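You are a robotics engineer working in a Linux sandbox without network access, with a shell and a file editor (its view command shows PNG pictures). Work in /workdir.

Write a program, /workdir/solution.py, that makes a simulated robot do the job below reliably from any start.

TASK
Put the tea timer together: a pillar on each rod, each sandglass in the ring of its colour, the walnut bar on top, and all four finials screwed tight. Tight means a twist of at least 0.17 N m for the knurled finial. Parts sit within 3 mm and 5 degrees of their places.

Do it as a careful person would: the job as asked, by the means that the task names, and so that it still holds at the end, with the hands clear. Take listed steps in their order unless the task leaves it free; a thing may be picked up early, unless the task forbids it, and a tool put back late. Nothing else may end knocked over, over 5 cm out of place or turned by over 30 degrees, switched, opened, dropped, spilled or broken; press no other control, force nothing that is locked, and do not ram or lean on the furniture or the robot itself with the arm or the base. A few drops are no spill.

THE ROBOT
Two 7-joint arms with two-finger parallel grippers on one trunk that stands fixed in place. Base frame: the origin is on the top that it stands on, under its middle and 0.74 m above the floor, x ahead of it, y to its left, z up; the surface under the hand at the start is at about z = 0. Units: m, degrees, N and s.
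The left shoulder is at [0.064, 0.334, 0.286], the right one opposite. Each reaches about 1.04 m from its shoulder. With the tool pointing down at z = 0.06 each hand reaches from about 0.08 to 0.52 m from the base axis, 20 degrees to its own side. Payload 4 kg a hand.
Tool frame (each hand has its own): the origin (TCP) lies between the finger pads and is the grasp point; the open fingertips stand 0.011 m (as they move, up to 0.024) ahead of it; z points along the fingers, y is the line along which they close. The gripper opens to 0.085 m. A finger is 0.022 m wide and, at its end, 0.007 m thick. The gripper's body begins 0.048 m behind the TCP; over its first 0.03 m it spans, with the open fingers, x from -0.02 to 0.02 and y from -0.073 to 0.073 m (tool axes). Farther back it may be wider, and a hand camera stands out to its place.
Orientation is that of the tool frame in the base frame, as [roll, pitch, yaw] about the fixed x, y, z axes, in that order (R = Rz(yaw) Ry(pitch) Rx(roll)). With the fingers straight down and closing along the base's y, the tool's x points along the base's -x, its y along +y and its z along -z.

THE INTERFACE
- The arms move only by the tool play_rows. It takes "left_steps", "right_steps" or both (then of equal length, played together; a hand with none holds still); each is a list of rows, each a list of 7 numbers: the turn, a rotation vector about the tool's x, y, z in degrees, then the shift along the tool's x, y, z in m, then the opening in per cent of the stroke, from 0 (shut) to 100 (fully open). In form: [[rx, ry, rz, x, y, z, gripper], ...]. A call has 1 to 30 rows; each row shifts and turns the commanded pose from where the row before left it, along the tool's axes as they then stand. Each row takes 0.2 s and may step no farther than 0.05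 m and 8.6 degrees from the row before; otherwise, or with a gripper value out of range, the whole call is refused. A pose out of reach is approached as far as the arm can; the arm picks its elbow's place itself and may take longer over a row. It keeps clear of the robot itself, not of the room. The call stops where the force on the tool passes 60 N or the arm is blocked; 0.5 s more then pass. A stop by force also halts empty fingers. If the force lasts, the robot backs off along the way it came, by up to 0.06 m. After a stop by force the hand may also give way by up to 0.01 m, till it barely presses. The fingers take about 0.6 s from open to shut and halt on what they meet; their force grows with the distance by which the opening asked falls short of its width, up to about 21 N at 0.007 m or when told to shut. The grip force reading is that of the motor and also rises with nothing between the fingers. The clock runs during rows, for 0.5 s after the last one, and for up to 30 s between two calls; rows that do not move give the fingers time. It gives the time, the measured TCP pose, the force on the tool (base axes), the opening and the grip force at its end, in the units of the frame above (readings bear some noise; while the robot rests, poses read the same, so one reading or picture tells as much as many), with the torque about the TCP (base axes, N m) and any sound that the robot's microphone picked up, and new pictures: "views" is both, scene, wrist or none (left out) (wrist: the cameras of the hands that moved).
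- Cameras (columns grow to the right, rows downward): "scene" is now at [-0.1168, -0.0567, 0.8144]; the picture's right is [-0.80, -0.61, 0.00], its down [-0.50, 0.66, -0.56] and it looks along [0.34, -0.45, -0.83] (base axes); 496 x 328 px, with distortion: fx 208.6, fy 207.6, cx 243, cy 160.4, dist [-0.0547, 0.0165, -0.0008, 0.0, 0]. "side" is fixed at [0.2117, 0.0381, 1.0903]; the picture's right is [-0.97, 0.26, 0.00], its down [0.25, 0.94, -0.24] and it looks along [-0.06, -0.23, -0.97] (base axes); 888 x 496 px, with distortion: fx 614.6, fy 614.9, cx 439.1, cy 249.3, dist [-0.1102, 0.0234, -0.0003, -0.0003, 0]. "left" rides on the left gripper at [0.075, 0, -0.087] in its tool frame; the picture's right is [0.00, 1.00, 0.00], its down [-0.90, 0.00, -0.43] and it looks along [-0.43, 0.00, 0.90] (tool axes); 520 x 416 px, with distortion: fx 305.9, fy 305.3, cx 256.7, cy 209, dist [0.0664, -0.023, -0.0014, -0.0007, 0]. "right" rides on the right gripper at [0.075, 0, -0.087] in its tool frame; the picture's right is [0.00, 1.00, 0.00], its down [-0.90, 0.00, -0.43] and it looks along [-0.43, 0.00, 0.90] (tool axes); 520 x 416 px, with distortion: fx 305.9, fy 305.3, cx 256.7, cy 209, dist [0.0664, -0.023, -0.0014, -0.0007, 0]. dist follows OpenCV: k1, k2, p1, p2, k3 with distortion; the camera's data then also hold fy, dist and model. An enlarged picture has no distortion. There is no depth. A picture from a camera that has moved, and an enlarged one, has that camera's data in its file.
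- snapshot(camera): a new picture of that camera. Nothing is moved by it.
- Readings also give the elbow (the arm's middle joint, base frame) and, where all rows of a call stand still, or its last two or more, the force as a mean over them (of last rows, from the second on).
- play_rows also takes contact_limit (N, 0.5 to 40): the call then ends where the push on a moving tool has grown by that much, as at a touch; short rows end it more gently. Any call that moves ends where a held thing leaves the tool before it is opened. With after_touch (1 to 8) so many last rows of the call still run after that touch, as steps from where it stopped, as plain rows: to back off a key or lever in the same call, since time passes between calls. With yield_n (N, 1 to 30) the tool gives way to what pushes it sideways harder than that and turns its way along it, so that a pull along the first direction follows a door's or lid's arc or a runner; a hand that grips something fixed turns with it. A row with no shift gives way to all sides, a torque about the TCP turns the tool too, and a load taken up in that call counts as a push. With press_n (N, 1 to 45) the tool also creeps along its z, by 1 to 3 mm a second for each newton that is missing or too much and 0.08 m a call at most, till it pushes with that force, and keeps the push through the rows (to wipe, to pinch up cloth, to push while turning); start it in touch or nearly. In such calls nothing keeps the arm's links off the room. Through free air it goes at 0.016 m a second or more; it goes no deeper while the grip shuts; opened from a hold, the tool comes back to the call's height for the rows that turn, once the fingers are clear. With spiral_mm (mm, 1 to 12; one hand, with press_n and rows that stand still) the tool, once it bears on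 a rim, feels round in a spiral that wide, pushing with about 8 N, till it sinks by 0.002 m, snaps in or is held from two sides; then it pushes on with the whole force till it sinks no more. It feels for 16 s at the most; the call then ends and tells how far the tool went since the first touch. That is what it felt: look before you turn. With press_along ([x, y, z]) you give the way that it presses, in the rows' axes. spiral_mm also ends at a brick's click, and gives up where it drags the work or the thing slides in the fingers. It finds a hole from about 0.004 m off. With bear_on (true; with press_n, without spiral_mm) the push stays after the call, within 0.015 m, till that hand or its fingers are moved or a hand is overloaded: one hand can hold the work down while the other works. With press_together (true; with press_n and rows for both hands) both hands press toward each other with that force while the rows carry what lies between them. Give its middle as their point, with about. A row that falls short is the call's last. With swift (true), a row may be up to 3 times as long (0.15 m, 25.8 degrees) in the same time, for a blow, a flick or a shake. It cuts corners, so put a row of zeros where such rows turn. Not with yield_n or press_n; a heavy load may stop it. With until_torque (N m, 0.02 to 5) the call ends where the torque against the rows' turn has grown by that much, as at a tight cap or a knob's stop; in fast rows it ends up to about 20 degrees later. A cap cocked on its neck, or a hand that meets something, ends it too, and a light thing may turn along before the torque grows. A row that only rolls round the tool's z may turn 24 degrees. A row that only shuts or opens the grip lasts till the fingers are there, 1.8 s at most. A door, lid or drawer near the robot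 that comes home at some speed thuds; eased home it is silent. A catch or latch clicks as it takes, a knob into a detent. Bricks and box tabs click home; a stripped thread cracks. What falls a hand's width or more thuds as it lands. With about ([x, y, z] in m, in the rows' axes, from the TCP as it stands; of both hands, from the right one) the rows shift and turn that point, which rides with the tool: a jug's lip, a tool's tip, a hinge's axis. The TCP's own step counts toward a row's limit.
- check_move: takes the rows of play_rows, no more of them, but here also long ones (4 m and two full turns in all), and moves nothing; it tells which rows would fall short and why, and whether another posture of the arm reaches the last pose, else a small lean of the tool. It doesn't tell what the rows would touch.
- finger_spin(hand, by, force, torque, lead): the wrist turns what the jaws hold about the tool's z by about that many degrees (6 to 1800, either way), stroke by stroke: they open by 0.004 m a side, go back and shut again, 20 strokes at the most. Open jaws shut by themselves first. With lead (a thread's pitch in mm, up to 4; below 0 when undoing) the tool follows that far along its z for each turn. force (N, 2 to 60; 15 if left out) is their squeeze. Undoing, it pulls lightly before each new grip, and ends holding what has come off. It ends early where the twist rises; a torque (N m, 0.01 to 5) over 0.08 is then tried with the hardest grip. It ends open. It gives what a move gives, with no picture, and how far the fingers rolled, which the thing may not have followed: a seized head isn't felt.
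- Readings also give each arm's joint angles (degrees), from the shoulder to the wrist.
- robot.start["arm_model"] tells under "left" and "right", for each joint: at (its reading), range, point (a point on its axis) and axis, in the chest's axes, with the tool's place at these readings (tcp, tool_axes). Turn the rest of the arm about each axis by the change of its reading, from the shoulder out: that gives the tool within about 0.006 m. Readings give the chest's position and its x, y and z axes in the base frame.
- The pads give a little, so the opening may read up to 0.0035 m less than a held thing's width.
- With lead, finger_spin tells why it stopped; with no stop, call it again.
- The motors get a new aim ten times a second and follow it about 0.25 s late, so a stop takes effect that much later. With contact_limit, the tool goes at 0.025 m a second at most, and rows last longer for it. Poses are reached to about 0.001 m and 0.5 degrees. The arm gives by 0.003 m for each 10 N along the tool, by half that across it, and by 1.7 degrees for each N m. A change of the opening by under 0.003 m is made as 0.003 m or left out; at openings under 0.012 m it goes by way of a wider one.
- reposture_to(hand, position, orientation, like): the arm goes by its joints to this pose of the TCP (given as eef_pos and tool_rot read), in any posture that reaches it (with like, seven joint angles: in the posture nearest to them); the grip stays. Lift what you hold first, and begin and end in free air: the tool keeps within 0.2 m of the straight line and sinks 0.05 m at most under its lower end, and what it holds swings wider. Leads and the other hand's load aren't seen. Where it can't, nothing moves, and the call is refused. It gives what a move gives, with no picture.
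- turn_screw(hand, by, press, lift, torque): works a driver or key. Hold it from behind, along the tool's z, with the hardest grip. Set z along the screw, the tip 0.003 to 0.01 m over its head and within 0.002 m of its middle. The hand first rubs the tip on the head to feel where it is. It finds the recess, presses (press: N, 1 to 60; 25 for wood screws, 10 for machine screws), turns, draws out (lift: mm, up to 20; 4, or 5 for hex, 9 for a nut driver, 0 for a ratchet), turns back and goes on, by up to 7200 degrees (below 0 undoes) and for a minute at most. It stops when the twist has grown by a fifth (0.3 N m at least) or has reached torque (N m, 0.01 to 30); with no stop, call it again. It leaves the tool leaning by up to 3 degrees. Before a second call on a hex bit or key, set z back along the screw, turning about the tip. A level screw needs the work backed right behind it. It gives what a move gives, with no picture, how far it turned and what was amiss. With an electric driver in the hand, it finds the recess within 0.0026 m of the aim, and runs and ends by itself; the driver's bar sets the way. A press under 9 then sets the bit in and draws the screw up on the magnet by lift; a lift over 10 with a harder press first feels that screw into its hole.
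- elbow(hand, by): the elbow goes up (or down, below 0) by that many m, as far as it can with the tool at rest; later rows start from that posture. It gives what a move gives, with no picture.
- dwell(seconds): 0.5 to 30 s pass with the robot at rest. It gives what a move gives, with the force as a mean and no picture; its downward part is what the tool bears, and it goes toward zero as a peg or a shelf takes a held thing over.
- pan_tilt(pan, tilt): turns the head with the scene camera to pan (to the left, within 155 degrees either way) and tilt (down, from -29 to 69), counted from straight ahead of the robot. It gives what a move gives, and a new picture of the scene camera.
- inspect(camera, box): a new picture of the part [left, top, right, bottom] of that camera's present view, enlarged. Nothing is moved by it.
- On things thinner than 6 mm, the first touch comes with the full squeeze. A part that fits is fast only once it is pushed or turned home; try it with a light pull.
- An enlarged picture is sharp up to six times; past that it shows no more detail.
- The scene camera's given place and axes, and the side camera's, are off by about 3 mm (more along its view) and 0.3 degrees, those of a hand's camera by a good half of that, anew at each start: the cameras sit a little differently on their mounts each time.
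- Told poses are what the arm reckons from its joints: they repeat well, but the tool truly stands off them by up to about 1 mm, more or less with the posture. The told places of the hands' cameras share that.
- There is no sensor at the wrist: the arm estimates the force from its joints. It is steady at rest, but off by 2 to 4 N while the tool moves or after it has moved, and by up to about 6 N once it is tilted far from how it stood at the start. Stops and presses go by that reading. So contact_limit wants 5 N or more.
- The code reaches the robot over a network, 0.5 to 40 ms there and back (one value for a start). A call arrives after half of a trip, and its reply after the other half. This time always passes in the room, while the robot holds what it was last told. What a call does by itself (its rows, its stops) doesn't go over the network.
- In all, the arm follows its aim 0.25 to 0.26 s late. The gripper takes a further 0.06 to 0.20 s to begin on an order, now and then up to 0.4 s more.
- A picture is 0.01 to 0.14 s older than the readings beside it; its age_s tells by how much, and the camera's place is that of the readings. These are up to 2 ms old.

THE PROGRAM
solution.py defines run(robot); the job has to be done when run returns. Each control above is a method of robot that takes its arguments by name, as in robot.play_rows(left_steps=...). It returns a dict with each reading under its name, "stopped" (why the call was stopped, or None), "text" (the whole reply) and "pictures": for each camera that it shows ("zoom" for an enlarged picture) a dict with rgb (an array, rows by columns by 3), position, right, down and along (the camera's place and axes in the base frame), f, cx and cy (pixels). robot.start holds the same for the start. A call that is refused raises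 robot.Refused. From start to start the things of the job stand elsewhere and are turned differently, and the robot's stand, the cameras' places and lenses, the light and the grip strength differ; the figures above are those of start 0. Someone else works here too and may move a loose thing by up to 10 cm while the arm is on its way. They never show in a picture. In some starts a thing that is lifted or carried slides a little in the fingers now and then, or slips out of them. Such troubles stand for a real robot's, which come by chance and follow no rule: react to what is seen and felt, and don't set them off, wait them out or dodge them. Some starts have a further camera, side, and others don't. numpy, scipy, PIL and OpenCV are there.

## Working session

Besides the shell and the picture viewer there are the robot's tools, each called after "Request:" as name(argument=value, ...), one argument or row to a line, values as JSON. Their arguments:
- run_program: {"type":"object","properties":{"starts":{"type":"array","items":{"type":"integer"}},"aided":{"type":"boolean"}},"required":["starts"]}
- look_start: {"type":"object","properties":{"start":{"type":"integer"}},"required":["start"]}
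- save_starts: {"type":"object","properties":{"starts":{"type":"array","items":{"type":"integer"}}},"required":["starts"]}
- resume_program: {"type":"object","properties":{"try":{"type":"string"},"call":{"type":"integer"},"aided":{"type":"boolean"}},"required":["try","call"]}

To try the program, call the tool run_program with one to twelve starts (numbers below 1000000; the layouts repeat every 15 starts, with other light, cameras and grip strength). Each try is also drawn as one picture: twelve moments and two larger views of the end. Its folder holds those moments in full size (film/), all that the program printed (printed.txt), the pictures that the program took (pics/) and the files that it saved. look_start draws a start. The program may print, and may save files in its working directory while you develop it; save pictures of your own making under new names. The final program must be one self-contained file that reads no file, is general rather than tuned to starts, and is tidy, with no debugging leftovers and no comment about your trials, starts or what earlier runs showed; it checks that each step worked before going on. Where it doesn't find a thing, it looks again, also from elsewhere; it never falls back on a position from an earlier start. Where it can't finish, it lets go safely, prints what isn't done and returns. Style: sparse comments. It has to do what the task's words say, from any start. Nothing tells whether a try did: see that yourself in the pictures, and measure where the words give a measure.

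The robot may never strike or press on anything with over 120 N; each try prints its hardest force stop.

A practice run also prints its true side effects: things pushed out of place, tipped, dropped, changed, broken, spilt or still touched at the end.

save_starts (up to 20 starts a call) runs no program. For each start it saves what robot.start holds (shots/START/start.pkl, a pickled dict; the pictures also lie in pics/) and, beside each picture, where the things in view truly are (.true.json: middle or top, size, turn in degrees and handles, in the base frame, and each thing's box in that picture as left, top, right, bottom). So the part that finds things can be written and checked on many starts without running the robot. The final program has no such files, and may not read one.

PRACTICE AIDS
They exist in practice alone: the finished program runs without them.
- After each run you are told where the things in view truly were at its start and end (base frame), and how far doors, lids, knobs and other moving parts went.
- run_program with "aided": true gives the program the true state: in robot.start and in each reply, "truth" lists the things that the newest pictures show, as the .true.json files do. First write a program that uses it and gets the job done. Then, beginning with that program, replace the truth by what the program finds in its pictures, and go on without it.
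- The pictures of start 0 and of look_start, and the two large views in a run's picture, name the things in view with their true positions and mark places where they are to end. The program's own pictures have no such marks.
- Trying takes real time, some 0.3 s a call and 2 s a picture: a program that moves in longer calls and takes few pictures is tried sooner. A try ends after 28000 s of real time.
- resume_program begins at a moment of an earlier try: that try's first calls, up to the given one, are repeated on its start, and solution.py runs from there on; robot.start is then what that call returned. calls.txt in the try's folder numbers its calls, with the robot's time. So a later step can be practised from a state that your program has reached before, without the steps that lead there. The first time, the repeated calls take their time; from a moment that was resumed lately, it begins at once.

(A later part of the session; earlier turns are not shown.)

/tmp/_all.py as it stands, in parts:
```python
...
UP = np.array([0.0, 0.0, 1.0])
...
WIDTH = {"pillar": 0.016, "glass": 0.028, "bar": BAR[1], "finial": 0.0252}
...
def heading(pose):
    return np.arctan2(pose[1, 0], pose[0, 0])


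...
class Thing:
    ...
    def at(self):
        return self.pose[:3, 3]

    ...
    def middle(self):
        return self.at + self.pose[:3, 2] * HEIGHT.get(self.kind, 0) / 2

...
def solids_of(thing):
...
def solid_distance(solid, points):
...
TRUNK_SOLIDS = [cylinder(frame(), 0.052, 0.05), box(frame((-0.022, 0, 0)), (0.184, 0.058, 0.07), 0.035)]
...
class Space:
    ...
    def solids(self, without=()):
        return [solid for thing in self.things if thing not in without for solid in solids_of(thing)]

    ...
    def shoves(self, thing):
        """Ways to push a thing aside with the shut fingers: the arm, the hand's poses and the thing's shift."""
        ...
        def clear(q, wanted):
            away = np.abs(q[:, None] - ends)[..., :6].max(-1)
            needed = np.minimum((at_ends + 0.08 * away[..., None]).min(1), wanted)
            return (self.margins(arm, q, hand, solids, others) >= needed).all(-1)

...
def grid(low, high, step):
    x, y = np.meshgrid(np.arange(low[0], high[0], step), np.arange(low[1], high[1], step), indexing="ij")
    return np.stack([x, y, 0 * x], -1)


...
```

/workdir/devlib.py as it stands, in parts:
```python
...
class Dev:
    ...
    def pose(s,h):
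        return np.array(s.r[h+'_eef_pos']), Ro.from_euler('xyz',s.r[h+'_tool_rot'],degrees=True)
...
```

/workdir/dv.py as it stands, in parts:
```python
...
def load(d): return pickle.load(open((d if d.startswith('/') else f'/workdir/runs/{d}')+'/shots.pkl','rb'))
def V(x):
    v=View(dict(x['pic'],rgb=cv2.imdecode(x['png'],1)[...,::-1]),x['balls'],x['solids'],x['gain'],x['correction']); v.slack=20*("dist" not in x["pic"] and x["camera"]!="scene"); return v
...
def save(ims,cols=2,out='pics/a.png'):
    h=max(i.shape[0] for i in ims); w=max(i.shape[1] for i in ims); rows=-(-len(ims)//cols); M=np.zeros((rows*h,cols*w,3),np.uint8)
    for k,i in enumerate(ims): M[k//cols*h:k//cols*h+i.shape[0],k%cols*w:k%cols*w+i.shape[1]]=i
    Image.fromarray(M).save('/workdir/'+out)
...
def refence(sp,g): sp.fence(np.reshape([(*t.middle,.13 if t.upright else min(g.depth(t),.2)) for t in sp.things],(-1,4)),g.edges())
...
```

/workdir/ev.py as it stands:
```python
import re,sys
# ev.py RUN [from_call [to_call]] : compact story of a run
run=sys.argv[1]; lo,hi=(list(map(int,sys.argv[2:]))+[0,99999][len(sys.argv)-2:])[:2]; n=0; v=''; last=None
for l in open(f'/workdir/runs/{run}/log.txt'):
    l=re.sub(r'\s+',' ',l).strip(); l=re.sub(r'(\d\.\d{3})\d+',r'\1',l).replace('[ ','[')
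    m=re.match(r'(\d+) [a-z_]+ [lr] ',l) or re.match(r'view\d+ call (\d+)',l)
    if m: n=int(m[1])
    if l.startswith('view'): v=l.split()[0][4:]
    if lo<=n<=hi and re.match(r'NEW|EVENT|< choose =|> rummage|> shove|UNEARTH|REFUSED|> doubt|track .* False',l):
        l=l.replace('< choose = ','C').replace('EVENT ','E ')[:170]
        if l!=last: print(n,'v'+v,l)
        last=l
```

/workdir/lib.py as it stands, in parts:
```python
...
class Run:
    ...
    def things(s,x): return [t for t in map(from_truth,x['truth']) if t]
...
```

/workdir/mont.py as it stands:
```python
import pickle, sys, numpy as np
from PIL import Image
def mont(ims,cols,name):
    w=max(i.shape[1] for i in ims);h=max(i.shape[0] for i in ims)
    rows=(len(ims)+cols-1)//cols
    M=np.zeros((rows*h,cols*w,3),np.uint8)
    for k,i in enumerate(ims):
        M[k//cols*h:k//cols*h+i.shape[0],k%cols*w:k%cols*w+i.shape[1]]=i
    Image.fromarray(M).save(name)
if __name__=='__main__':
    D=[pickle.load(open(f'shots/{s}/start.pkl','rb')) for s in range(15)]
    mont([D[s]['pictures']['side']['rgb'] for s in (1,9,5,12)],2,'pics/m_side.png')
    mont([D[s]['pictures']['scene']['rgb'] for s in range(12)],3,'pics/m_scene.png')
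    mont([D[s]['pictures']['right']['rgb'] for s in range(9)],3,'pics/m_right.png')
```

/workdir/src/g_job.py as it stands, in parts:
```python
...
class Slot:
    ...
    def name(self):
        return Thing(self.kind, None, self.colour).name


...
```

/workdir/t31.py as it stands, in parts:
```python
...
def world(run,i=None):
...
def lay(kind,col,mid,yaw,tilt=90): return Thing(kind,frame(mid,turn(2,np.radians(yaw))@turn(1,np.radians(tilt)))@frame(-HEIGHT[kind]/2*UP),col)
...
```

```bash
cd /workdir && cat dv.py; python dv.py 031_start122 41 44 117 118 && python -c "
from PIL import Image; print(Image.open('pics/a.png').size)"
```

```text
"""dev viewer: load(dir) -> list of shots; V(x) -> View; TH(x) -> things"""
from lib import *
def load(d): return pickle.load(open((d if d.startswith('/') else f'/workdir/runs/{d}')+'/shots.pkl','rb'))
def V(x):
    v=View(dict(x['pic'],rgb=cv2.imdecode(x['png'],1)[...,::-1]),x['balls'],x['solids'],x['gain'],x['correction']); v.slack=20*("dist" not in x["pic"] and x["camera"]!="scene"); return v
def TH(x): return [Thing(k,p,c) for k,p,c in x['things']]
def save(ims,cols=2,out='pics/a.png'):
    h=max(i.shape[0] for i in ims); w=max(i.shape[1] for i in ims); rows=-(-len(ims)//cols); M=np.zeros((rows*h,cols*w,3),np.uint8)
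    for k,i in enumerate(ims): M[k//cols*h:k//cols*h+i.shape[0],k%cols*w:k%cols*w+i.shape[1]]=i
    Image.fromarray(M).save('/workdir/'+out)
def main():
    S=load(sys.argv[1]); ims=[]
    for a in sys.argv[2:]:
        mode=a.lstrip('0123456789-'); x=S[int(a[:len(a)-len(mode)])]; v=V(x)
        im=classes(v) if 'c' in mode else np.clip(v.rgb,0,255).astype(np.uint8) if 'r' in mode else draw(v,TH(x),k=2 if 'z' in mode else 1)
        if im.shape[1]>1100: im=cv2.resize(im,None,fx=1040/im.shape[1],fy=1040/im.shape[1],interpolation=cv2.INTER_AREA)
        ims.append(cv2.putText(np.ascontiguousarray(im),f"{a} {x['tag']} {x['camera']}",(4,14),0,.45,(255,255,0),1))
    save(ims,min(len(ims),3 if ims[0].shape[1]<600 else 2))
def refence(sp,g): sp.fence(np.reshape([(*t.middle,.13 if t.upright else min(g.depth(t),.2)) for t in sp.things],(-1,4)),g.edges())
def rebuild(run,i,S=None):
    """Space and Ground as at shot i"""
    S=S or load(run); st=start(int(run.split('start')[1])%15); sp=Space([Arm(h,st) for h in('left','right')],st); g=Ground(sp)
    mapped=[k for k in range(i+1) if S[k]['tag'] in('search','calibrate','rummage','look_at')]
    for k in mapped:
        v=V(S[k]); sp.things=TH(S[min(k+1,len(S)-1)])
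        if S[k]['camera']=='side': g.reset()
        g.vote(v); g.add(v); refence(sp,g)
    sp.things=TH(S[i]); sp.clutter=KDTree(g.clutter()); return sp,g
if __name__=='__main__': main()
(1776, 992)
```

View /workdir/pics/a.png

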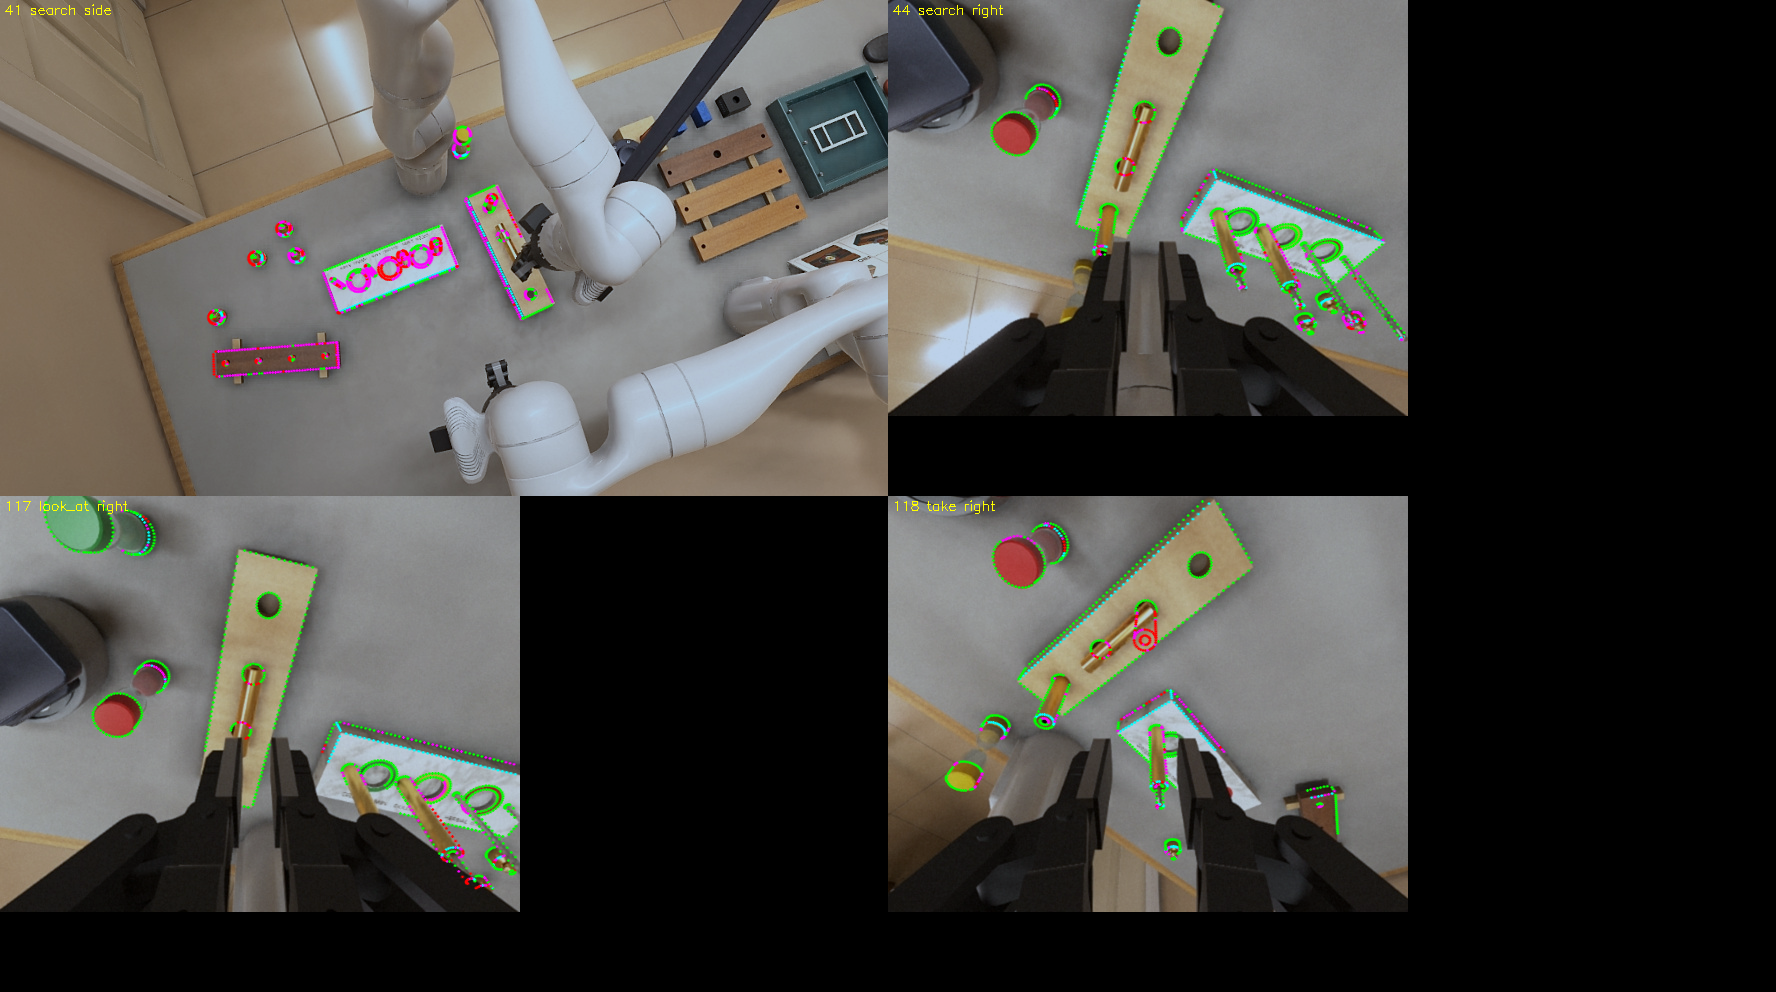

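```bash
cd /workdir && for r in 120:325 123:647 126:377; do s=${r%:*}; n=${r#*:}; echo == $s; python ev.py 031_start$s $((n-190)) $n 2>&1 | grep -v "^1 v0\|> rummage" | cut -c1-170 | tail -14; done
```

```text
== 120
203 v57 track pillar False sc 0.27/0.65 at [0.090 -0.255 0.026 ] d [0. 0. 0.] tilt 90.0
204 v58 > shove(<pillar [0.090 -0.255 0.026 ] tilt 90.0 yaw -41.1 sc 0.45/0.76>)
209 v58 E Trouble the right hand met something on its way
212 v59 track pillar False sc 0.25/0.92 at [0.090 -0.255 0.026 ] d [0. 0. 0.] tilt 90.0
224 v62 track pillar False sc 0.12/0.73 at [0.090 -0.255 0.026 ] d [0. 0. 0.] tilt 90.0
224 v62 > shove(<pillar [0.090 -0.255 0.026 ] tilt 90.0 yaw -41.1 sc 0.45/0.76>)
255 v69 UNEARTH pillar [67, 68, 69] [0.157 -0.206 0.008] YES sc 0.72 tilt 90 true [0.157, -0.208, 0.008] tilt 90 yaw 121.0 err [1. 1. -0.]
255 v69 > shove(<pillar [0.120 -0.228 0.008 ] tilt 90.0 yaw -59.6 sc 0.72/1.00>)
289 v76 UNEARTH pillar [74, 75, 76] [0.139 -0.221 0.008] YES sc 0.71 tilt 90 true [0.138, -0.222, 0.008] tilt 90 yaw 124.0 err [1. 0. -0.]
289 v76 > shove(<pillar [0.103 -0.245 0.008 ] tilt 90.0 yaw -55.8 sc 0.71/0.82>)
325 v83 UNEARTH pillar [81, 82, 83] [0.118 -0.236 0.008] YES sc 0.72 tilt 90 true [0.117, -0.237, 0.008] tilt 90 yaw 124.0 err [0. 1. -0.]
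325 v83 > shove(<pillar [0.081 -0.260 0.008 ] tilt 90.0 yaw -55.6 sc 0.72/0.72>)
325 v83 E GIVEUP no way was found to bring a pillar to its place
325 v83 C(<green sandglass [0.135 -0.029 0. ] tilt 0.0 yaw -0.0 sc 0.76/1.00>, plan(left,cost 0.2,lean 0), slot(glass,-0.06), None) [1.0s]
== 123
497 v131 UNEARTH pillar [129, 130, 131] [0.034 -0.279 0.008] YES sc 0.74 tilt 90 true [0.034, -0.279, 0.008] tilt 90 yaw -62.0 err [-0. 0. -0.]
497 v131 > shove(<pillar [-0.004 -0.299 0.008 ] tilt 90.0 yaw -62.1 sc 0.74/1.00>)
529 v138 UNEARTH pillar [136, 137, 138] [0.057 -0.271 0.008] YES sc 0.72 tilt 90 true [0.057, -0.27, 0.008] tilt 90 yaw -65.0 err [-0. -0. -0.]
529 v138 > shove(<pillar [0.096 -0.252 0.008 ] tilt 90.0 yaw 114.6 sc 0.72/0.89>)
558 v145 UNEARTH pillar [143, 144, 145] [0.034 -0.28 0. ] YES sc 0.74 tilt 90 true [0.034, -0.282, 0.008] tilt 90 yaw -65.0 err [-1. 0. -0.]
558 v145 > shove(<pillar [-0.005 -0.299 0.008 ] tilt 90.0 yaw 115.2 sc 0.74/1.00>)
590 v152 UNEARTH pillar [150, 151, 152] [0.056 -0.271 0. ] YES sc 0.70 tilt 90 true [0.054, -0.271, 0.008] tilt 90 yaw -63.0 err [0. 0. -0.]
590 v152 > shove(<pillar [0.015 -0.289 0.008 ] tilt 90.0 yaw -63.4 sc 0.70/0.88>)
628 v159 UNEARTH pillar [157, 158, 159] [0.034 -0.281 0.008] YES sc 0.74 tilt 90 true [0.034, -0.282, 0.008] tilt 90 yaw -64.0 err [-0. 0. -0.]
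628 v159 > shove(<pillar [-0.004 -0.300 0.008 ] tilt 90.0 yaw 115.8 sc 0.74/1.00>)
647 v166 UNEARTH pillar [164, 165, 166] [0.033 -0.281 0.008] YES sc 0.75 tilt 90 true [0.034, -0.282, 0.008] tilt 90 yaw -64.0 err [-1. 0. -0.]
647 v166 > shove(<pillar [-0.005 -0.3 0.008 ] tilt 90.0 yaw 115.4 sc 0.75/1.00>)
647 v166 E GIVEUP no way was found to bring a pillar to its place
647 v166 C(<green sandglass [0.172 0.019 0. ] tilt 0.0 yaw -0.0 sc 0.88/1.00>, plan(left,cost 0.2,lean 0), slot(glass,-0.06), None)
== 126
235 v63 UNEARTH pillar [61, 62, 63] [0.117 -0.211 0.008] YES sc 0.64 tilt 90 true [0.117, -0.211, 0.008] tilt 90 yaw -48.0 err [-0. 0. -0.]
235 v63 > shove(<pillar [0.148 -0.182 0.008 ] tilt 90.0 yaw 132.0 sc 0.64/0.93>)
266 v70 UNEARTH pillar [68, 69, 70] [0.097 -0.227 0.008] YES sc 0.63 tilt 90 true [0.098, -0.228, 0.008] tilt 90 yaw -48.0 err [-1. 1. -0.]
266 v70 > shove(<pillar [0.065 -0.256 0.008 ] tilt 90.0 yaw -47.9 sc 0.63/0.64>)
297 v77 UNEARTH pillar [75, 76, 77] [0.081 -0.241 0.008] YES sc 0.58 tilt 90 true [0.081, -0.242, 0.008] tilt 90 yaw -48.0 err [-0. 0. -0.]
297 v77 > shove(<pillar [0.048 -0.270 0.008 ] tilt 90.0 yaw -48.2 sc 0.58/0.89>)
331 v84 UNEARTH pillar [82, 83, 84] [0.062 -0.258 0. ] YES sc 0.73 tilt 90 true [0.061, -0.258, 0.008] tilt 90 yaw -51.0 err [-0. -0. -0.]
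331 v84 > shove(<pillar [0.093 -0.231 0.008 ] tilt 90.0 yaw 129.3 sc 0.73/0.71>)
358 v91 UNEARTH pillar [89, 90, 91] [0.033 -0.272 0.043] YES sc 0.68 tilt 90 true [0.039, -0.272, 0.008] tilt 90 yaw -53.0 err [-1. -0. -0.]
358 v91 > shove(<pillar [0.072 -0.246 0.008 ] tilt 90.0 yaw 126.3 sc 0.68/0.94>)
377 v98 UNEARTH pillar [96, 97, 98] [0.038 -0.272 0. ] YES sc 0.70 tilt 90 true [0.039, -0.272, 0.008] tilt 90 yaw -53.0 err [-1. -0. -0.]
377 v98 > shove(<pillar [0.003 -0.297 0.008 ] tilt 90.0 yaw 126.4 sc 0.70/0.92>)
377 v98 E GIVEUP no way was found to bring a pillar to its place
377 v98 C(<green sandglass [0.101 -0.027 -0. ] tilt 0.0 yaw 0.0 sc 0.74/1.00>, plan(left,cost 0.4,lean 0), slot(glass,-0.06), None) [1.7s]
```

```bash
cd /workdir && for r in 128:640 134:684; do s=${r%:*}; n=${r#*:}; echo == $s; python ev.py 031_start$s $((n-150)) $n 2>&1 | grep -v "^1 v0\|> rummage" | cut -c1-170 | tail -16; done; echo == 133; grep -n "INJECT\|GIVEUP" runs/031_start133/log.txt | cut -c1-120; cat t31.py
```

```text
== 128
510 v141 E gauge yellow sandglass True [-6.8 1.3 9.4] [-1. -6. 0.]
523 v146 C(<walnut bar [0.236 -0.260 0.014 ] tilt 0.0 yaw 92.5 sc 0.90/1.00>, plan(left,cost 0.2,lean 0), slot(bar,0), None)
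540 v149 E INJECT walnut bar 0.59 [0.18 -0.07 0.19]
540 v149 E Trouble the walnut bar slipped out of the fingers
561 v156 UNEARTH walnut bar [154, 155, 156] [0.182 -0.07 0. ] YES sc 0.83 tilt 24 true [0.211, -0.126, 0.025] tilt 24 yaw -110.0 err [-0. 0. -1.]
572 v159 E Trouble the red sandglass is not in its place
591 v166 UNEARTH red sandglass [164, 165, 166] [0.16 -0.054 0. ] YES sc 0.65 tilt 69 true [0.106, -0.046, 0.03] tilt 112 yaw 139.0 err [0. 1. -0.]
593 v167 > shove(<red sandglass [0.062 -0.041 0.012] tilt 68.6 yaw 93.8 sc 0.65/0.80>)
632 v174 UNEARTH red sandglass [172, 173, 174] [0.108 -0.021 0. ] YES sc 0.63 tilt 68 true [0.114, -0.028, 0.03] tilt 112 yaw 74.0 err [-0. 1. -0.]
640 v175 > shove(<red sandglass [0.073 -0.009 0.012] tilt 68.4 yaw -45.6 sc 0.63/0.90>)
640 v175 E GIVEUP no way was found to bring a red sandglass to its place
== 134
541 v159 E gauge red sandglass True [-0.7 -0. 3. ] [-0. -2. 0.]
554 v164 C(<yellow sandglass [0.021 -0.196 0. ] tilt 0.0 yaw -0.0 sc 0.79/1.00>, plan(left,cost 1.3,lean 10), slot(glass,0.0), None)
590 v174 C(<walnut bar [0.490 -0.452 0.014 ] tilt 0.0 yaw 162.6 sc 0.78/1.00>, plan(right,cost 0.8,lean 10), slot(bar,0), None)
603 v177 E INJECT walnut bar 0.89 [0.26 -0.31 0.18]
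603 v177 E Trouble the walnut bar slipped out of the fingers
624 v184 UNEARTH walnut bar [182, 183, 184] [0.393 -0.245 0.007] YES sc 0.81 tilt 0 true [0.388, -0.24, 0.007] tilt 0 yaw -70.0 err [-1. 1. -1.]
630 v187 E Trouble the green sandglass is not in its place
650 v194 UNEARTH green sandglass [192, 193, 194] [0.108 -0.35 0.014] YES sc 0.72 tilt 112 true [0.175, -0.302, 0.03] tilt 112 yaw -65.0 err [-1. 1. -0.]
652 v195 > shove(<green sandglass [0.205 -0.269 0.047] tilt 111.6 yaw 119.8 sc 0.72/1.00>)
682 v202 UNEARTH green sandglass [200, 201, 202] [0.087 -0.301 0.014] YES sc 0.64 tilt 69 true [0.169, -0.293, 0.03] tilt 112 yaw -99.0 err [-0. 1. -0.]
684 v203 > shove(<green sandglass [0.125 -0.300 0.012] tilt 68.6 yaw 127.6 sc 0.64/0.67>)
684 v203 E GIVEUP no way was found to bring a green sandglass to its place
== 133
111:  EVENT INJECT pillar 0.27 [0.16 0.09 0.24]
351:  EVENT INJECT pillar 0.41 [0.18 0.05 0.24]
532:  EVENT INJECT pillar lift [0.11 0.18 0.24]
644:  EVENT INJECT pillar 0.23 [0.11 0.1  0.24]
821:  EVENT INJECT green sandglass 0.43 [0.19 0.16 0.26]
1099:  EVENT INJECT yellow sandglass lift [0.15 0.25 0.25]
1312:  EVENT INJECT red sandglass 0.47 [0.29 0.14 0.26]
2367:  EVENT INJECT walnut bar 0.88 [0.16 0.02 0.18]
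2443:  EVENT INJECT walnut bar 0.16 [ 0.22 -0.02  0.18]
2518:  EVENT INJECT walnut bar 0.51 [0.17 0.   0.18]
2593:  EVENT INJECT walnut bar 0.99 [0.16 0.01 0.19]
2832:  EVENT INJECT finial 0.45 [ 0.11 -0.08  0.19]
2959:  EVENT INJECT finial lift [ 0.12 -0.25  0.18]
3244:EVENT GIVEUP no way was found to bring a finial to its place
from dv import *
import os
# what the job would do with a fallen part, shoves taken as ideal
def world(run,i=None):
    f=f'/tmp/w_{run}_{i}.pkl'
    if not os.path.exists(f):
        S=load(run); sp,g=rebuild(run,i or [k for k,x in enumerate(S) if x['tag']=='take'][0],S)
        pickle.dump(([(t.kind,t.pose,t.colour) for t in sp.things],sp.known,sp.clutter.data,g.votes,g.seen,g.bare),open(f,'wb'))
    T,known,cl,votes,seen,bare=pickle.load(open(f,'rb')); st=start(int(run.split('start')[1])%15); sp=Space([Arm(h,st) for h in('left','right')],st); g=Ground(sp)
    sp.things=[Thing(*t) for t in T]; sp.known=known; sp.clutter=KDTree(cl); g.votes,g.seen,g.bare=votes,seen,bare; refence(sp,g)
    J=Job.__new__(Job); J.space=sp; J.base=base=[t for t in sp.things if t.kind=='base'][0]; J.eyes=Eyes.__new__(Eyes); J.eyes.ground=g; J.eyes.space=sp
    J.slots=[Slot("pillar","",(x,0,SLAB[2]),1) for x in RODS]+[Slot("glass",h,(x,0,.018),1) for h,x in RINGS.items()]+[Slot("bar","",(0,0,BAR_SEAT),1)]+[Slot("finial","",(x,0,THREAD_START),1) for x in RODS]
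    for t in sp.things:
        if t.kind in WIDTH and t.upright and abs(apply(inverse(base.pose),t.at)[1])<.004 and t.at[2]>.015: t.support=base
    return J
def solve(J,me,slot):
    out=[]; t0=time.time(); refence(J.space,J.eyes.ground); J.space.refused.clear()
    class D:
        aim={a:np.eye(4) for a in J.space.arms}
        def __getattr__(s,n): return lambda *a,**k: None
    def app(arm,stop): out.append(f"shove({stop.cost:.0f},{np.linalg.norm(stop.poses[-1]-stop.poses[3])*133:.0f}cm)")
    def take(t,plan): J.cur=t,plan; return True
    def put(arm,sl,spot):
        t,plan=J.cur; out.append(('direct' if sl else 'relay' if t is me else 'aside')+f'{plan.cost:.0f}')
        if t is me: raise KeyError
        t.pose=spot
    def fetch(t):
        r=J.space.snatches(t)
        if r: out.append(f'fetch{r[0][1].cost:.0f}'); raise KeyError
    J.drive,J.approach,J.take,J.put,J.take_stock,J.fetch=D(),app,take,put,lambda:None,fetch; p=me.middle
    try:
        for _ in range(4): J.move_one([me],[slot])
        out.append('LOOP'+str(p[:2].round(3)))
    except KeyError: pass
    except Trouble: out.append('NONE'+str(p[:2].round(3)))
    return '>'.join(out)+f' {time.time()-t0:.0f}s'
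def lay(kind,col,mid,yaw,tilt=90): return Thing(kind,frame(mid,turn(2,np.radians(yaw))@turn(1,np.radians(tilt)))@frame(-HEIGHT[kind]/2*UP),col)
def cases():
    for run,i,a,k in [('024_start54',98,('pillar','',(.045,.033,.008),-36),1),('024_start46',274,('glass','yellow',(.135,-.025,.038),68),5),('024_start46',274,('glass','yellow',(.135,-.025,.038),248),5)]:
        J=world(run,i); me=lay(*a); J.space.things.append(me); print(run,a,solve(J,me,J.slots[k]),flush=True)
def randoms(run,kind,N,only=None):
    J=world(run); sp,g,slots=J.space,J.eyes.ground,J.slots; orig=[(t,t.pose) for t in sp.things]; known=sp.known; out=[]
    for n in range(N):
        rng=np.random.default_rng(n)
        for t,p in orig: t.pose,t.support=p,None
        free=[t for t,_ in orig]; mine=[s for s in slots if s.kind==kind]; last=mine[rng.integers(len(mine))]
        for s in slots[:slots.index(mine[-1])+1]:
            t=[t for t in free if (t.kind,t.colour)==(s.kind,s.colour)][0]; free.remove(t)
            if s is last: me=t
            else: t.pose,t.support=J.goal(s),J.base
        sol=sp.solids([me])+TRUNK_SOLIDS+[cylinder(frame(a.shoulder*[1,1,0]),.048,.3) for a in sp.arms]; home=me.at
        while True:
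            p=(home+rng.uniform()*(J.goal(last)[:3,3]-home)+rng.normal(size=3)*.04)*[1,1,0]
            tilt=rng.choice(TILTS[kind][1:] if kind!='bar' else [0]); me.pose=frame(p+(WIDTH[kind]/2 if tilt else .0065)*UP-.002*(tilt>2)*UP,turn(2,rng.uniform(0,6.3))@turn(1,tilt))@frame(-HEIGHT[kind]/2*UP)
            if sp.thing_gap(balls_of(me),sol)>0 and g.depth(me)>.02: break
        way=me.pose[:3,1]*.001; touch=''
        for _ in range(int(rng.uniform(0,120))*(tilt>0)):
            me.pose=shifted(me.pose,way)
            if g.depth(me)<.02: break
            if sp.thing_gap(balls_of(me),sol)<0.0005: touch='T'; break
        if only and n not in only: continue
        sp.known=known; out.append(f'{n}:{touch}{solve(J,me,last)}')
    print(run,kind,' | '.join(out),flush=True)
if __name__=='__main__':
    if len(sys.argv)==1: cases()
    else: randoms(sys.argv[1],sys.argv[2],int(sys.argv[3]),[int(x) for x in sys.argv[4:]])
```

```bash
cd /workdir && cat > t50.py <<'E'
from dv import *
ims=[]
for a in sys.argv[1:]:
    r,i=a.split(':'); x=load(r)[int(i)]; v=V(x); im=np.clip(v.rgb,0,255).astype(np.uint8)
    if im.shape[1]>520: im=cv2.resize(im,None,fx=520/im.shape[1],fy=520/im.shape[1],interpolation=cv2.INTER_AREA)
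    ims.append(cv2.putText(np.ascontiguousarray(im),a,(4,14),0,.45,(255,255,0),1))
save(ims,min(3,len(ims)))
E
python t50.py 031_start120:55 031_start120:82 031_start123:165 031_start126:62 031_start128:173 031_start134:201; python ev.py 031_start120 0 203 | grep -v "^1 v0\|> rummage" | cut -c1-170;  python ev.py 031_start126 0 235 | grep "INJECT\|YES" | cut -c1-170; python ev.py 031_start123 0 497 | grep "INJECT\|YES" | cut -c1-170
```

```text
29 v9 C(<pillar [0.183 -0.088 0.012 ] tilt 0.2 yaw 49.0 sc 0.37/0.75>, plan(left,cost 1.0,lean 0), slot(pillar,-0.09), None) [5.0s]
54 v18 C(<pillar [0.146 -0.133 0.012 ] tilt 0.1 yaw 49.1 sc 0.34/0.73>, plan(right,cost 1.2,lean 10), slot(pillar,0.09), None) [3.0s]
81 v27 C(<pillar [0.107 -0.177 0.012 ] tilt 0.1 yaw 48.9 sc 0.39/0.73>, plan(left,cost 1.2,lean 0), slot(pillar,-0.03), None) [1.7s]
108 v36 C(<pillar [0.069 -0.220 0.012 ] tilt 0.5 yaw 49.1 sc 0.59/0.73>, plan(right,cost 2.7,lean 30), slot(pillar,0.03), None)
125 v39 E INJECT pillar 0.63 [0.23 -0.26 0.23]
125 v39 E Trouble the pillar slipped out of the fingers
145 v46 UNEARTH pillar [44, 45, 46] [0.228 -0.256 0. ] YES sc 0.45 tilt 90 true [0.175, -0.209, 0.036] tilt 85 yaw -136.0 err [-56. -14. -10.]
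145 v46 > shove(<pillar [0.090 -0.255 0.026 ] tilt 90.0 yaw -41.1 sc 0.45/0.76>)
150 v46 E Trouble the right hand met something on its way
165 v50 track pillar False sc 0.12/0.78 at [0.090 -0.255 0.026 ] d [0. 0. 0.] tilt 90.0
165 v50 > shove(<pillar [0.090 -0.255 0.026 ] tilt 90.0 yaw -41.1 sc 0.45/0.76>)
170 v50 E Trouble the left hand met something on its way
184 v53 track pillar False sc 0.09/0.88 at [0.090 -0.255 0.026 ] d [0. 0. 0.] tilt 90.0
185 v54 > shove(<pillar [0.090 -0.255 0.026 ] tilt 90.0 yaw -41.1 sc 0.45/0.76>)
189 v54 E Trouble the left hand met something on its way
203 v57 track pillar False sc 0.27/0.65 at [0.090 -0.255 0.026 ] d [0. 0. 0.] tilt 90.0
155 v42 E INJECT pillar 0.89 [0.19 -0.24 0.23]
179 v49 UNEARTH pillar [47, 48, 49] [0.162 -0.168 0.008] YES sc 0.68 tilt 90 true [0.163, -0.169, 0.008] tilt 90 yaw -30.0 err [-1. 0. -0.]
206 v56 UNEARTH pillar [54, 55, 56] [0.186 -0.133 0.008] YES sc 0.55 tilt 90 true [0.183, -0.138, 0.008] tilt 90 yaw -34.0 err [-0. -0. -0.]
235 v63 UNEARTH pillar [61, 62, 63] [0.117 -0.211 0.008] YES sc 0.64 tilt 90 true [0.117, -0.211, 0.008] tilt 90 yaw -48.0 err [-0. 0. -0.]
91 v29 E INJECT pillar 0.38 [0.31 -0.22 0.24]
111 v36 UNEARTH pillar [34, 35, 36] [0.332 -0.202 0.008] YES sc 0.59 tilt 90 true [0.333, -0.201, 0.008] tilt 90 yaw -124.0 err [0. 1. -0.]
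129 v38 E INJECT pillar lift [0.32 -0.19 0.18]
152 v45 UNEARTH pillar [43, 44, 45] [0.328 -0.2 0.008] YES sc 0.61 tilt 90 true [0.329, -0.198, 0.008] tilt 90 yaw -125.0 err [1. 1. -0.]
196 v57 E INJECT pillar 0.24 [0.21 -0.23 0.26]
220 v64 UNEARTH pillar [62, 63, 64] [0.041 -0.25 0.008] YES sc 0.72 tilt 90 true [0.04, -0.251, 0.008] tilt 90 yaw -73.0 err [-0. 0. -0.]
345 v96 UNEARTH pillar [94, 95, 96] [0.067 -0.249 0.008] YES sc 0.69 tilt 90 true [0.066, -0.249, 0.008] tilt 90 yaw -72.0 err [0. -0. -0.]
372 v103 UNEARTH pillar [101, 102, 103] [0.042 -0.257 0. ] YES sc 0.70 tilt 90 true [0.044, -0.26, 0.008] tilt 90 yaw -69.0 err [-0. -0. -0.]
399 v110 UNEARTH pillar [108, 109, 110] [0.024 -0.272 0.008] YES sc 0.73 tilt 90 true [0.023, -0.272, 0.008] tilt 90 yaw -66.0 err [-1. -0. -0.]
435 v117 UNEARTH pillar [115, 116, 117] [0.046 -0.266 0.008] YES sc 0.73 tilt 90 true [0.046, -0.266, 0.008] tilt 90 yaw -67.0 err [-0. 1. -0.]
467 v124 UNEARTH pillar [122, 123, 124] [0.069 -0.256 0. ] YES sc 0.73 tilt 90 true [0.054, -0.266, 0.008] tilt 90 yaw -65.0 err [0. 1. -0.]
497 v131 UNEARTH pillar [129, 130, 131] [0.034 -0.279 0.008] YES sc 0.74 tilt 90 true [0.034, -0.279, 0.008] tilt 90 yaw -62.0 err [-0. 0. -0.]
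```

View /workdir/pics/a.png

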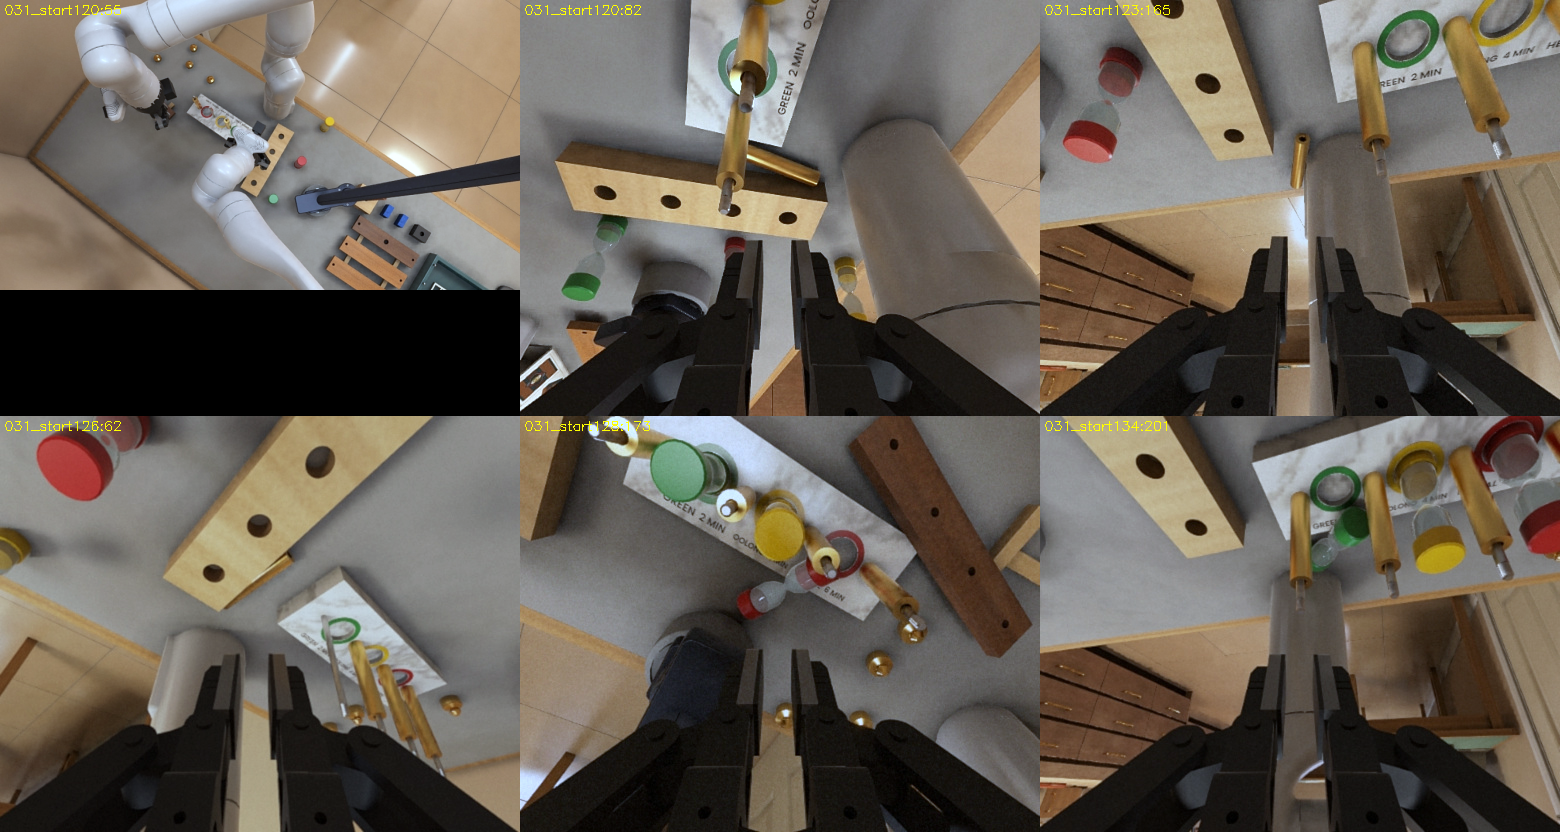

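```bash
cd /workdir && for d in runs/*/; do f=$d/log.txt; [ -f $f ] || continue; awk -v d=$(basename $d) '/EVENT INJECT/{inj=NR} /EVENT Trouble.*slipped out/{ if (NR-inj>6 || !inj) {sub(/.*Trouble the /,""); sub(/ slipped.*/,""); s=s" | "$0} } END{ if (s) print d, s}' $f; done; ls runs | sed 's/_.*//' | sort | uniq -c | tr '\n' ' '; head -5 runs/030_start100/calls.txt | cut -c1-200
```

```text
019_start22  | pillar | pillar
019_start25  | pillar | walnut bar
019_start27  | pillar | pillar
019_start29  | pillar
023_start34  | pillar
023_start38  | finial
023_start41  | pillar | pillar | pillar
024_start54  | pillar
026_start69  | pillar | pillar | finial
027_start63  | pillar
027_start64  | finial
027_start69  | pillar
027_start71  | finial
028_start69  | pillar
028_start70  | finial
031_start124  | pillar | finial
031_start128  | walnut bar | finial
031_start134  | pillar
      1 002       1 003       1 004       1 005       3 006       6 007       1 008       1 009       1 010       3 011       1 012       4 013       1 014       1 015       1 016       1 017       8 018       8 019       1 020       1 021       1 022      12 023       8 024       3 025       6 026       6 027       6 028       3 029      12 030      12 031 1 0.1 s snapshot
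2 8.4 s snapshot
3 8.4 s inspect
4 8.5 s inspect
5 8.5 s inspect
```

```bash
cd /workdir && cat lib.py | head -30; cat > t51.py <<'E'
from t31 import *
def state(run,i):
    J=world(run,i); me=[t for t in J.space.things if t.kind in WIDTH and not t.upright][-1]; J.space.refused.clear(); return J,me
if __name__=='__main__':
  for a in sys.argv[1:]:
    run,i=a.split(':'); J,me=state(run,int(i)); sp=J.space; t0=time.time(); ax=me.pose[:3,2]
    print(a,me.name,me.middle.round(3),'axis',round(np.degrees(np.arctan2(ax[1],ax[0]))),[(t.kind,t.at[:2].round(3),round(np.degrees(heading(t.pose)))) for t in sp.things if t.kind in('holder','base')])
    print('  ',[(arm.name[0],round(np.degrees(np.arctan2(w[1],w[0]))),round(np.linalg.norm(w)*100,1),round(s.cost)) for arm,s,w in sp.shoves(me)],round(time.time()-t0))
E
export OMP_NUM_THREADS=1 OPENBLAS_NUM_THREADS=1
(python t51.py 031_start126:50 031_start126:57 031_start126:64 031_start120:70 > /tmp/a.txt 2>&1 &  python t51.py 031_start123:65 031_start123:97 031_start131:68 031_start131:82 > /tmp/b.txt 2>&1; wait); cat /tmp/a.txt /tmp/b.txt | sed 's/np.float64//g' | cut -c1-400
```

```text
import glob,pickle,json,re,sys,time
_src=''.join(open(f).read() for f in sorted(glob.glob('/workdir/src/*.py')))
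open('/tmp/_all.py','w').write(_src)
exec(compile(_src,'/tmp/_all.py','exec'))
np.set_printoptions(precision=4,suppress=True,linewidth=170)
def start(s): return pickle.load(open(f'/workdir/shots/{s}/start.pkl','rb'))
from PIL import Image
from mont import mont
def shots(d):
    S=pickle.load(open(f'/workdir/runs/{d}/shots.pkl','rb'))
    F=sorted((f for f in glob.glob(f'/workdir/runs/{d}/pics/*.png') if '/000_' not in f),key=lambda f:int(f.split('/')[-1].split('_')[0]))
    for f,x in zip(F,S):
        for c,p in x['pic'].items():
            assert f.endswith(c+'.png'); x['file']=f; x['p']=p
    return S
def pic(x):
    return dict(x['p'],rgb=np.array(Image.open(x['file']).convert('RGB')))
def from_truth(t):
    n=t['name']; p=frame((*t['centre'][:2],t['foot_top_z'][0]),turn(2,np.radians(t['yaw'])))
    if n=='brass pillar': return Thing('pillar',p)
    if 'sandglass' in n: return Thing('glass',p,n.split()[0])
    if 'finial' in n: return Thing('finial',p)
    if 'top bar' in n: return Thing('bar',p)
    if 'timer base' in n: return Thing('base',p)
    if n=='pillar holder': return Thing('holder',p@frame(rot=turn(2,np.pi/2)))
    if n=='bar rest': return Thing('rest',p)
def draw(view,things,solids=None,k=1):
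    im=np.clip(view.rgb,0,255).astype(np.uint8); im=cv2.resize(im,None,fx=k,fy=k,interpolation=cv2.INTER_CUBIC)
    for t in things:
        if t.kind=='rest': continue
Traceback (most recent call last):
  File "/workdir/t51.py", line 6, in <module>
    run,i=a.split(':'); J,me=state(run,int(i)); sp=J.space; t0=time.time(); ax=me.pose[:3,2]
                             ~~~~~^^^^^^^^^^^^
  File "/workdir/t51.py", line 3, in state
    J=world(run,i); me=[t for t in J.space.things if t.kind in WIDTH and not t.upright][-1]; J.space.refused.clear(); return J,me
                       ~~~~~~~~~~~~~~~~~~~~~~~~~~~~~~~~~~~~~~~~~~~~~~~~~~~~~~~~~~~~~~~~^^^^
IndexError: list index out of range
031_start123:65 pillar [ 0.04  -0.251  0.008] axis 17 [('base', array([ 0.253, -0.307]), -45), ('holder', array([ 0.132, -0.136]), 40)]
   [('r', 17, (2.5), 16), ('r', -73, (2.5), 16)] 2
Traceback (most recent call last):
  File "/workdir/t51.py", line 6, in <module>
    run,i=a.split(':'); J,me=state(run,int(i)); sp=J.space; t0=time.time(); ax=me.pose[:3,2]
                             ~~~~~^^^^^^^^^^^^
  File "/workdir/t51.py", line 3, in state
    J=world(run,i); me=[t for t in J.space.things if t.kind in WIDTH and not t.upright][-1]; J.space.refused.clear(); return J,me
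                       ~~~~~~~~~~~~~~~~~~~~~~~~~~~~~~~~~~~~~~~~~~~~~~~~~~~~~~~~~~~~~~~~^^^^
IndexError: list index out of range
```

```bash
cd /workdir && cat > t51.py <<'E'
from t31 import *
CASES={'126a':('031_start126',48,(.163,-.169),60),'126b':('031_start126',48,(.183,-.138),56),'126c':('031_start126',48,(.117,-.211),42),'126d':('031_start126',48,(.061,-.258),39),
 '120a':('031_start120',45,(.157,-.208),31),'120b':('031_start120',45,(.117,-.237),34),'123a':('031_start123',63,(.04,-.251),17),'123b':('031_start123',63,(.066,-.249),18),
 '131a':('031_start131',66,(.055,.038),-77),'131b':('031_start131',66,(.076,.012),85)}
def state(k):
    run,i,p,a=CASES[k]; J=world(run,i); me=lay('pillar','',(*p,.008),a); J.space.things.append(me); refence(J.space,J.eyes.ground); return J,me
def chart(J,me,extra=()):
    sp=J.space; c=me.middle; G=grid(c-.2,c+.2,.001)+.008*UP; im=np.full(G.shape[:2]+(3,),255,np.uint8)
    for sol,col in [(sp.solids([me]),(150,150,150)),(sp.feet,(90,90,200)),(solids_of(me),(200,160,0))]:
        for s in sol: im[solid_distance(s,G)<0]=col
    for s in sp.solids([me]): im[solid_distance(s,G+.1*UP)<0]=0
    for s in TRUNK_SOLIDS: im[abs(solid_distance(s,G+.07*UP))<.001]=(0,0,255)
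    return np.ascontiguousarray(im[::-1,::-1])
if __name__=='__main__':
  ims=[]
  for k in sys.argv[1:] or CASES:
    J,me=state(k); sp=J.space; t0=time.time(); ims.append(cv2.putText(chart(J,me),k,(4,14),0,.5,(255,0,0),1))
    print(k,' '.join(f"{arm.name[0]}{np.degrees(np.arctan2(w[1],w[0])):.0f}/{np.linalg.norm(w)*100:.0f}:{s.cost:.0f}" for arm,s,w in sp.shoves(me)),round(time.time()-t0))
  save(ims,4)
E
python t51.py
```

```text
126a r60/2:3 r-120/2:5 r-120/5:5 l-120/10:9 4
126b l56/2:2 r-124/2:5 r-124/5:6 r-124/10:7 4
126c l-138/2:3 r-138/5:4 4
126d r-141/2:9 r-141/5:30 3
120a r-149/2:3 3
120b  2
123a r17/2:16 r-73/2:16 3
123b r18/2:30 3
131a r-77/2:1 r-77/5:6 r13/2:9 r13/5:9 4
131b l85/2:10 r-95/2:6 r-5/2:7 4
```

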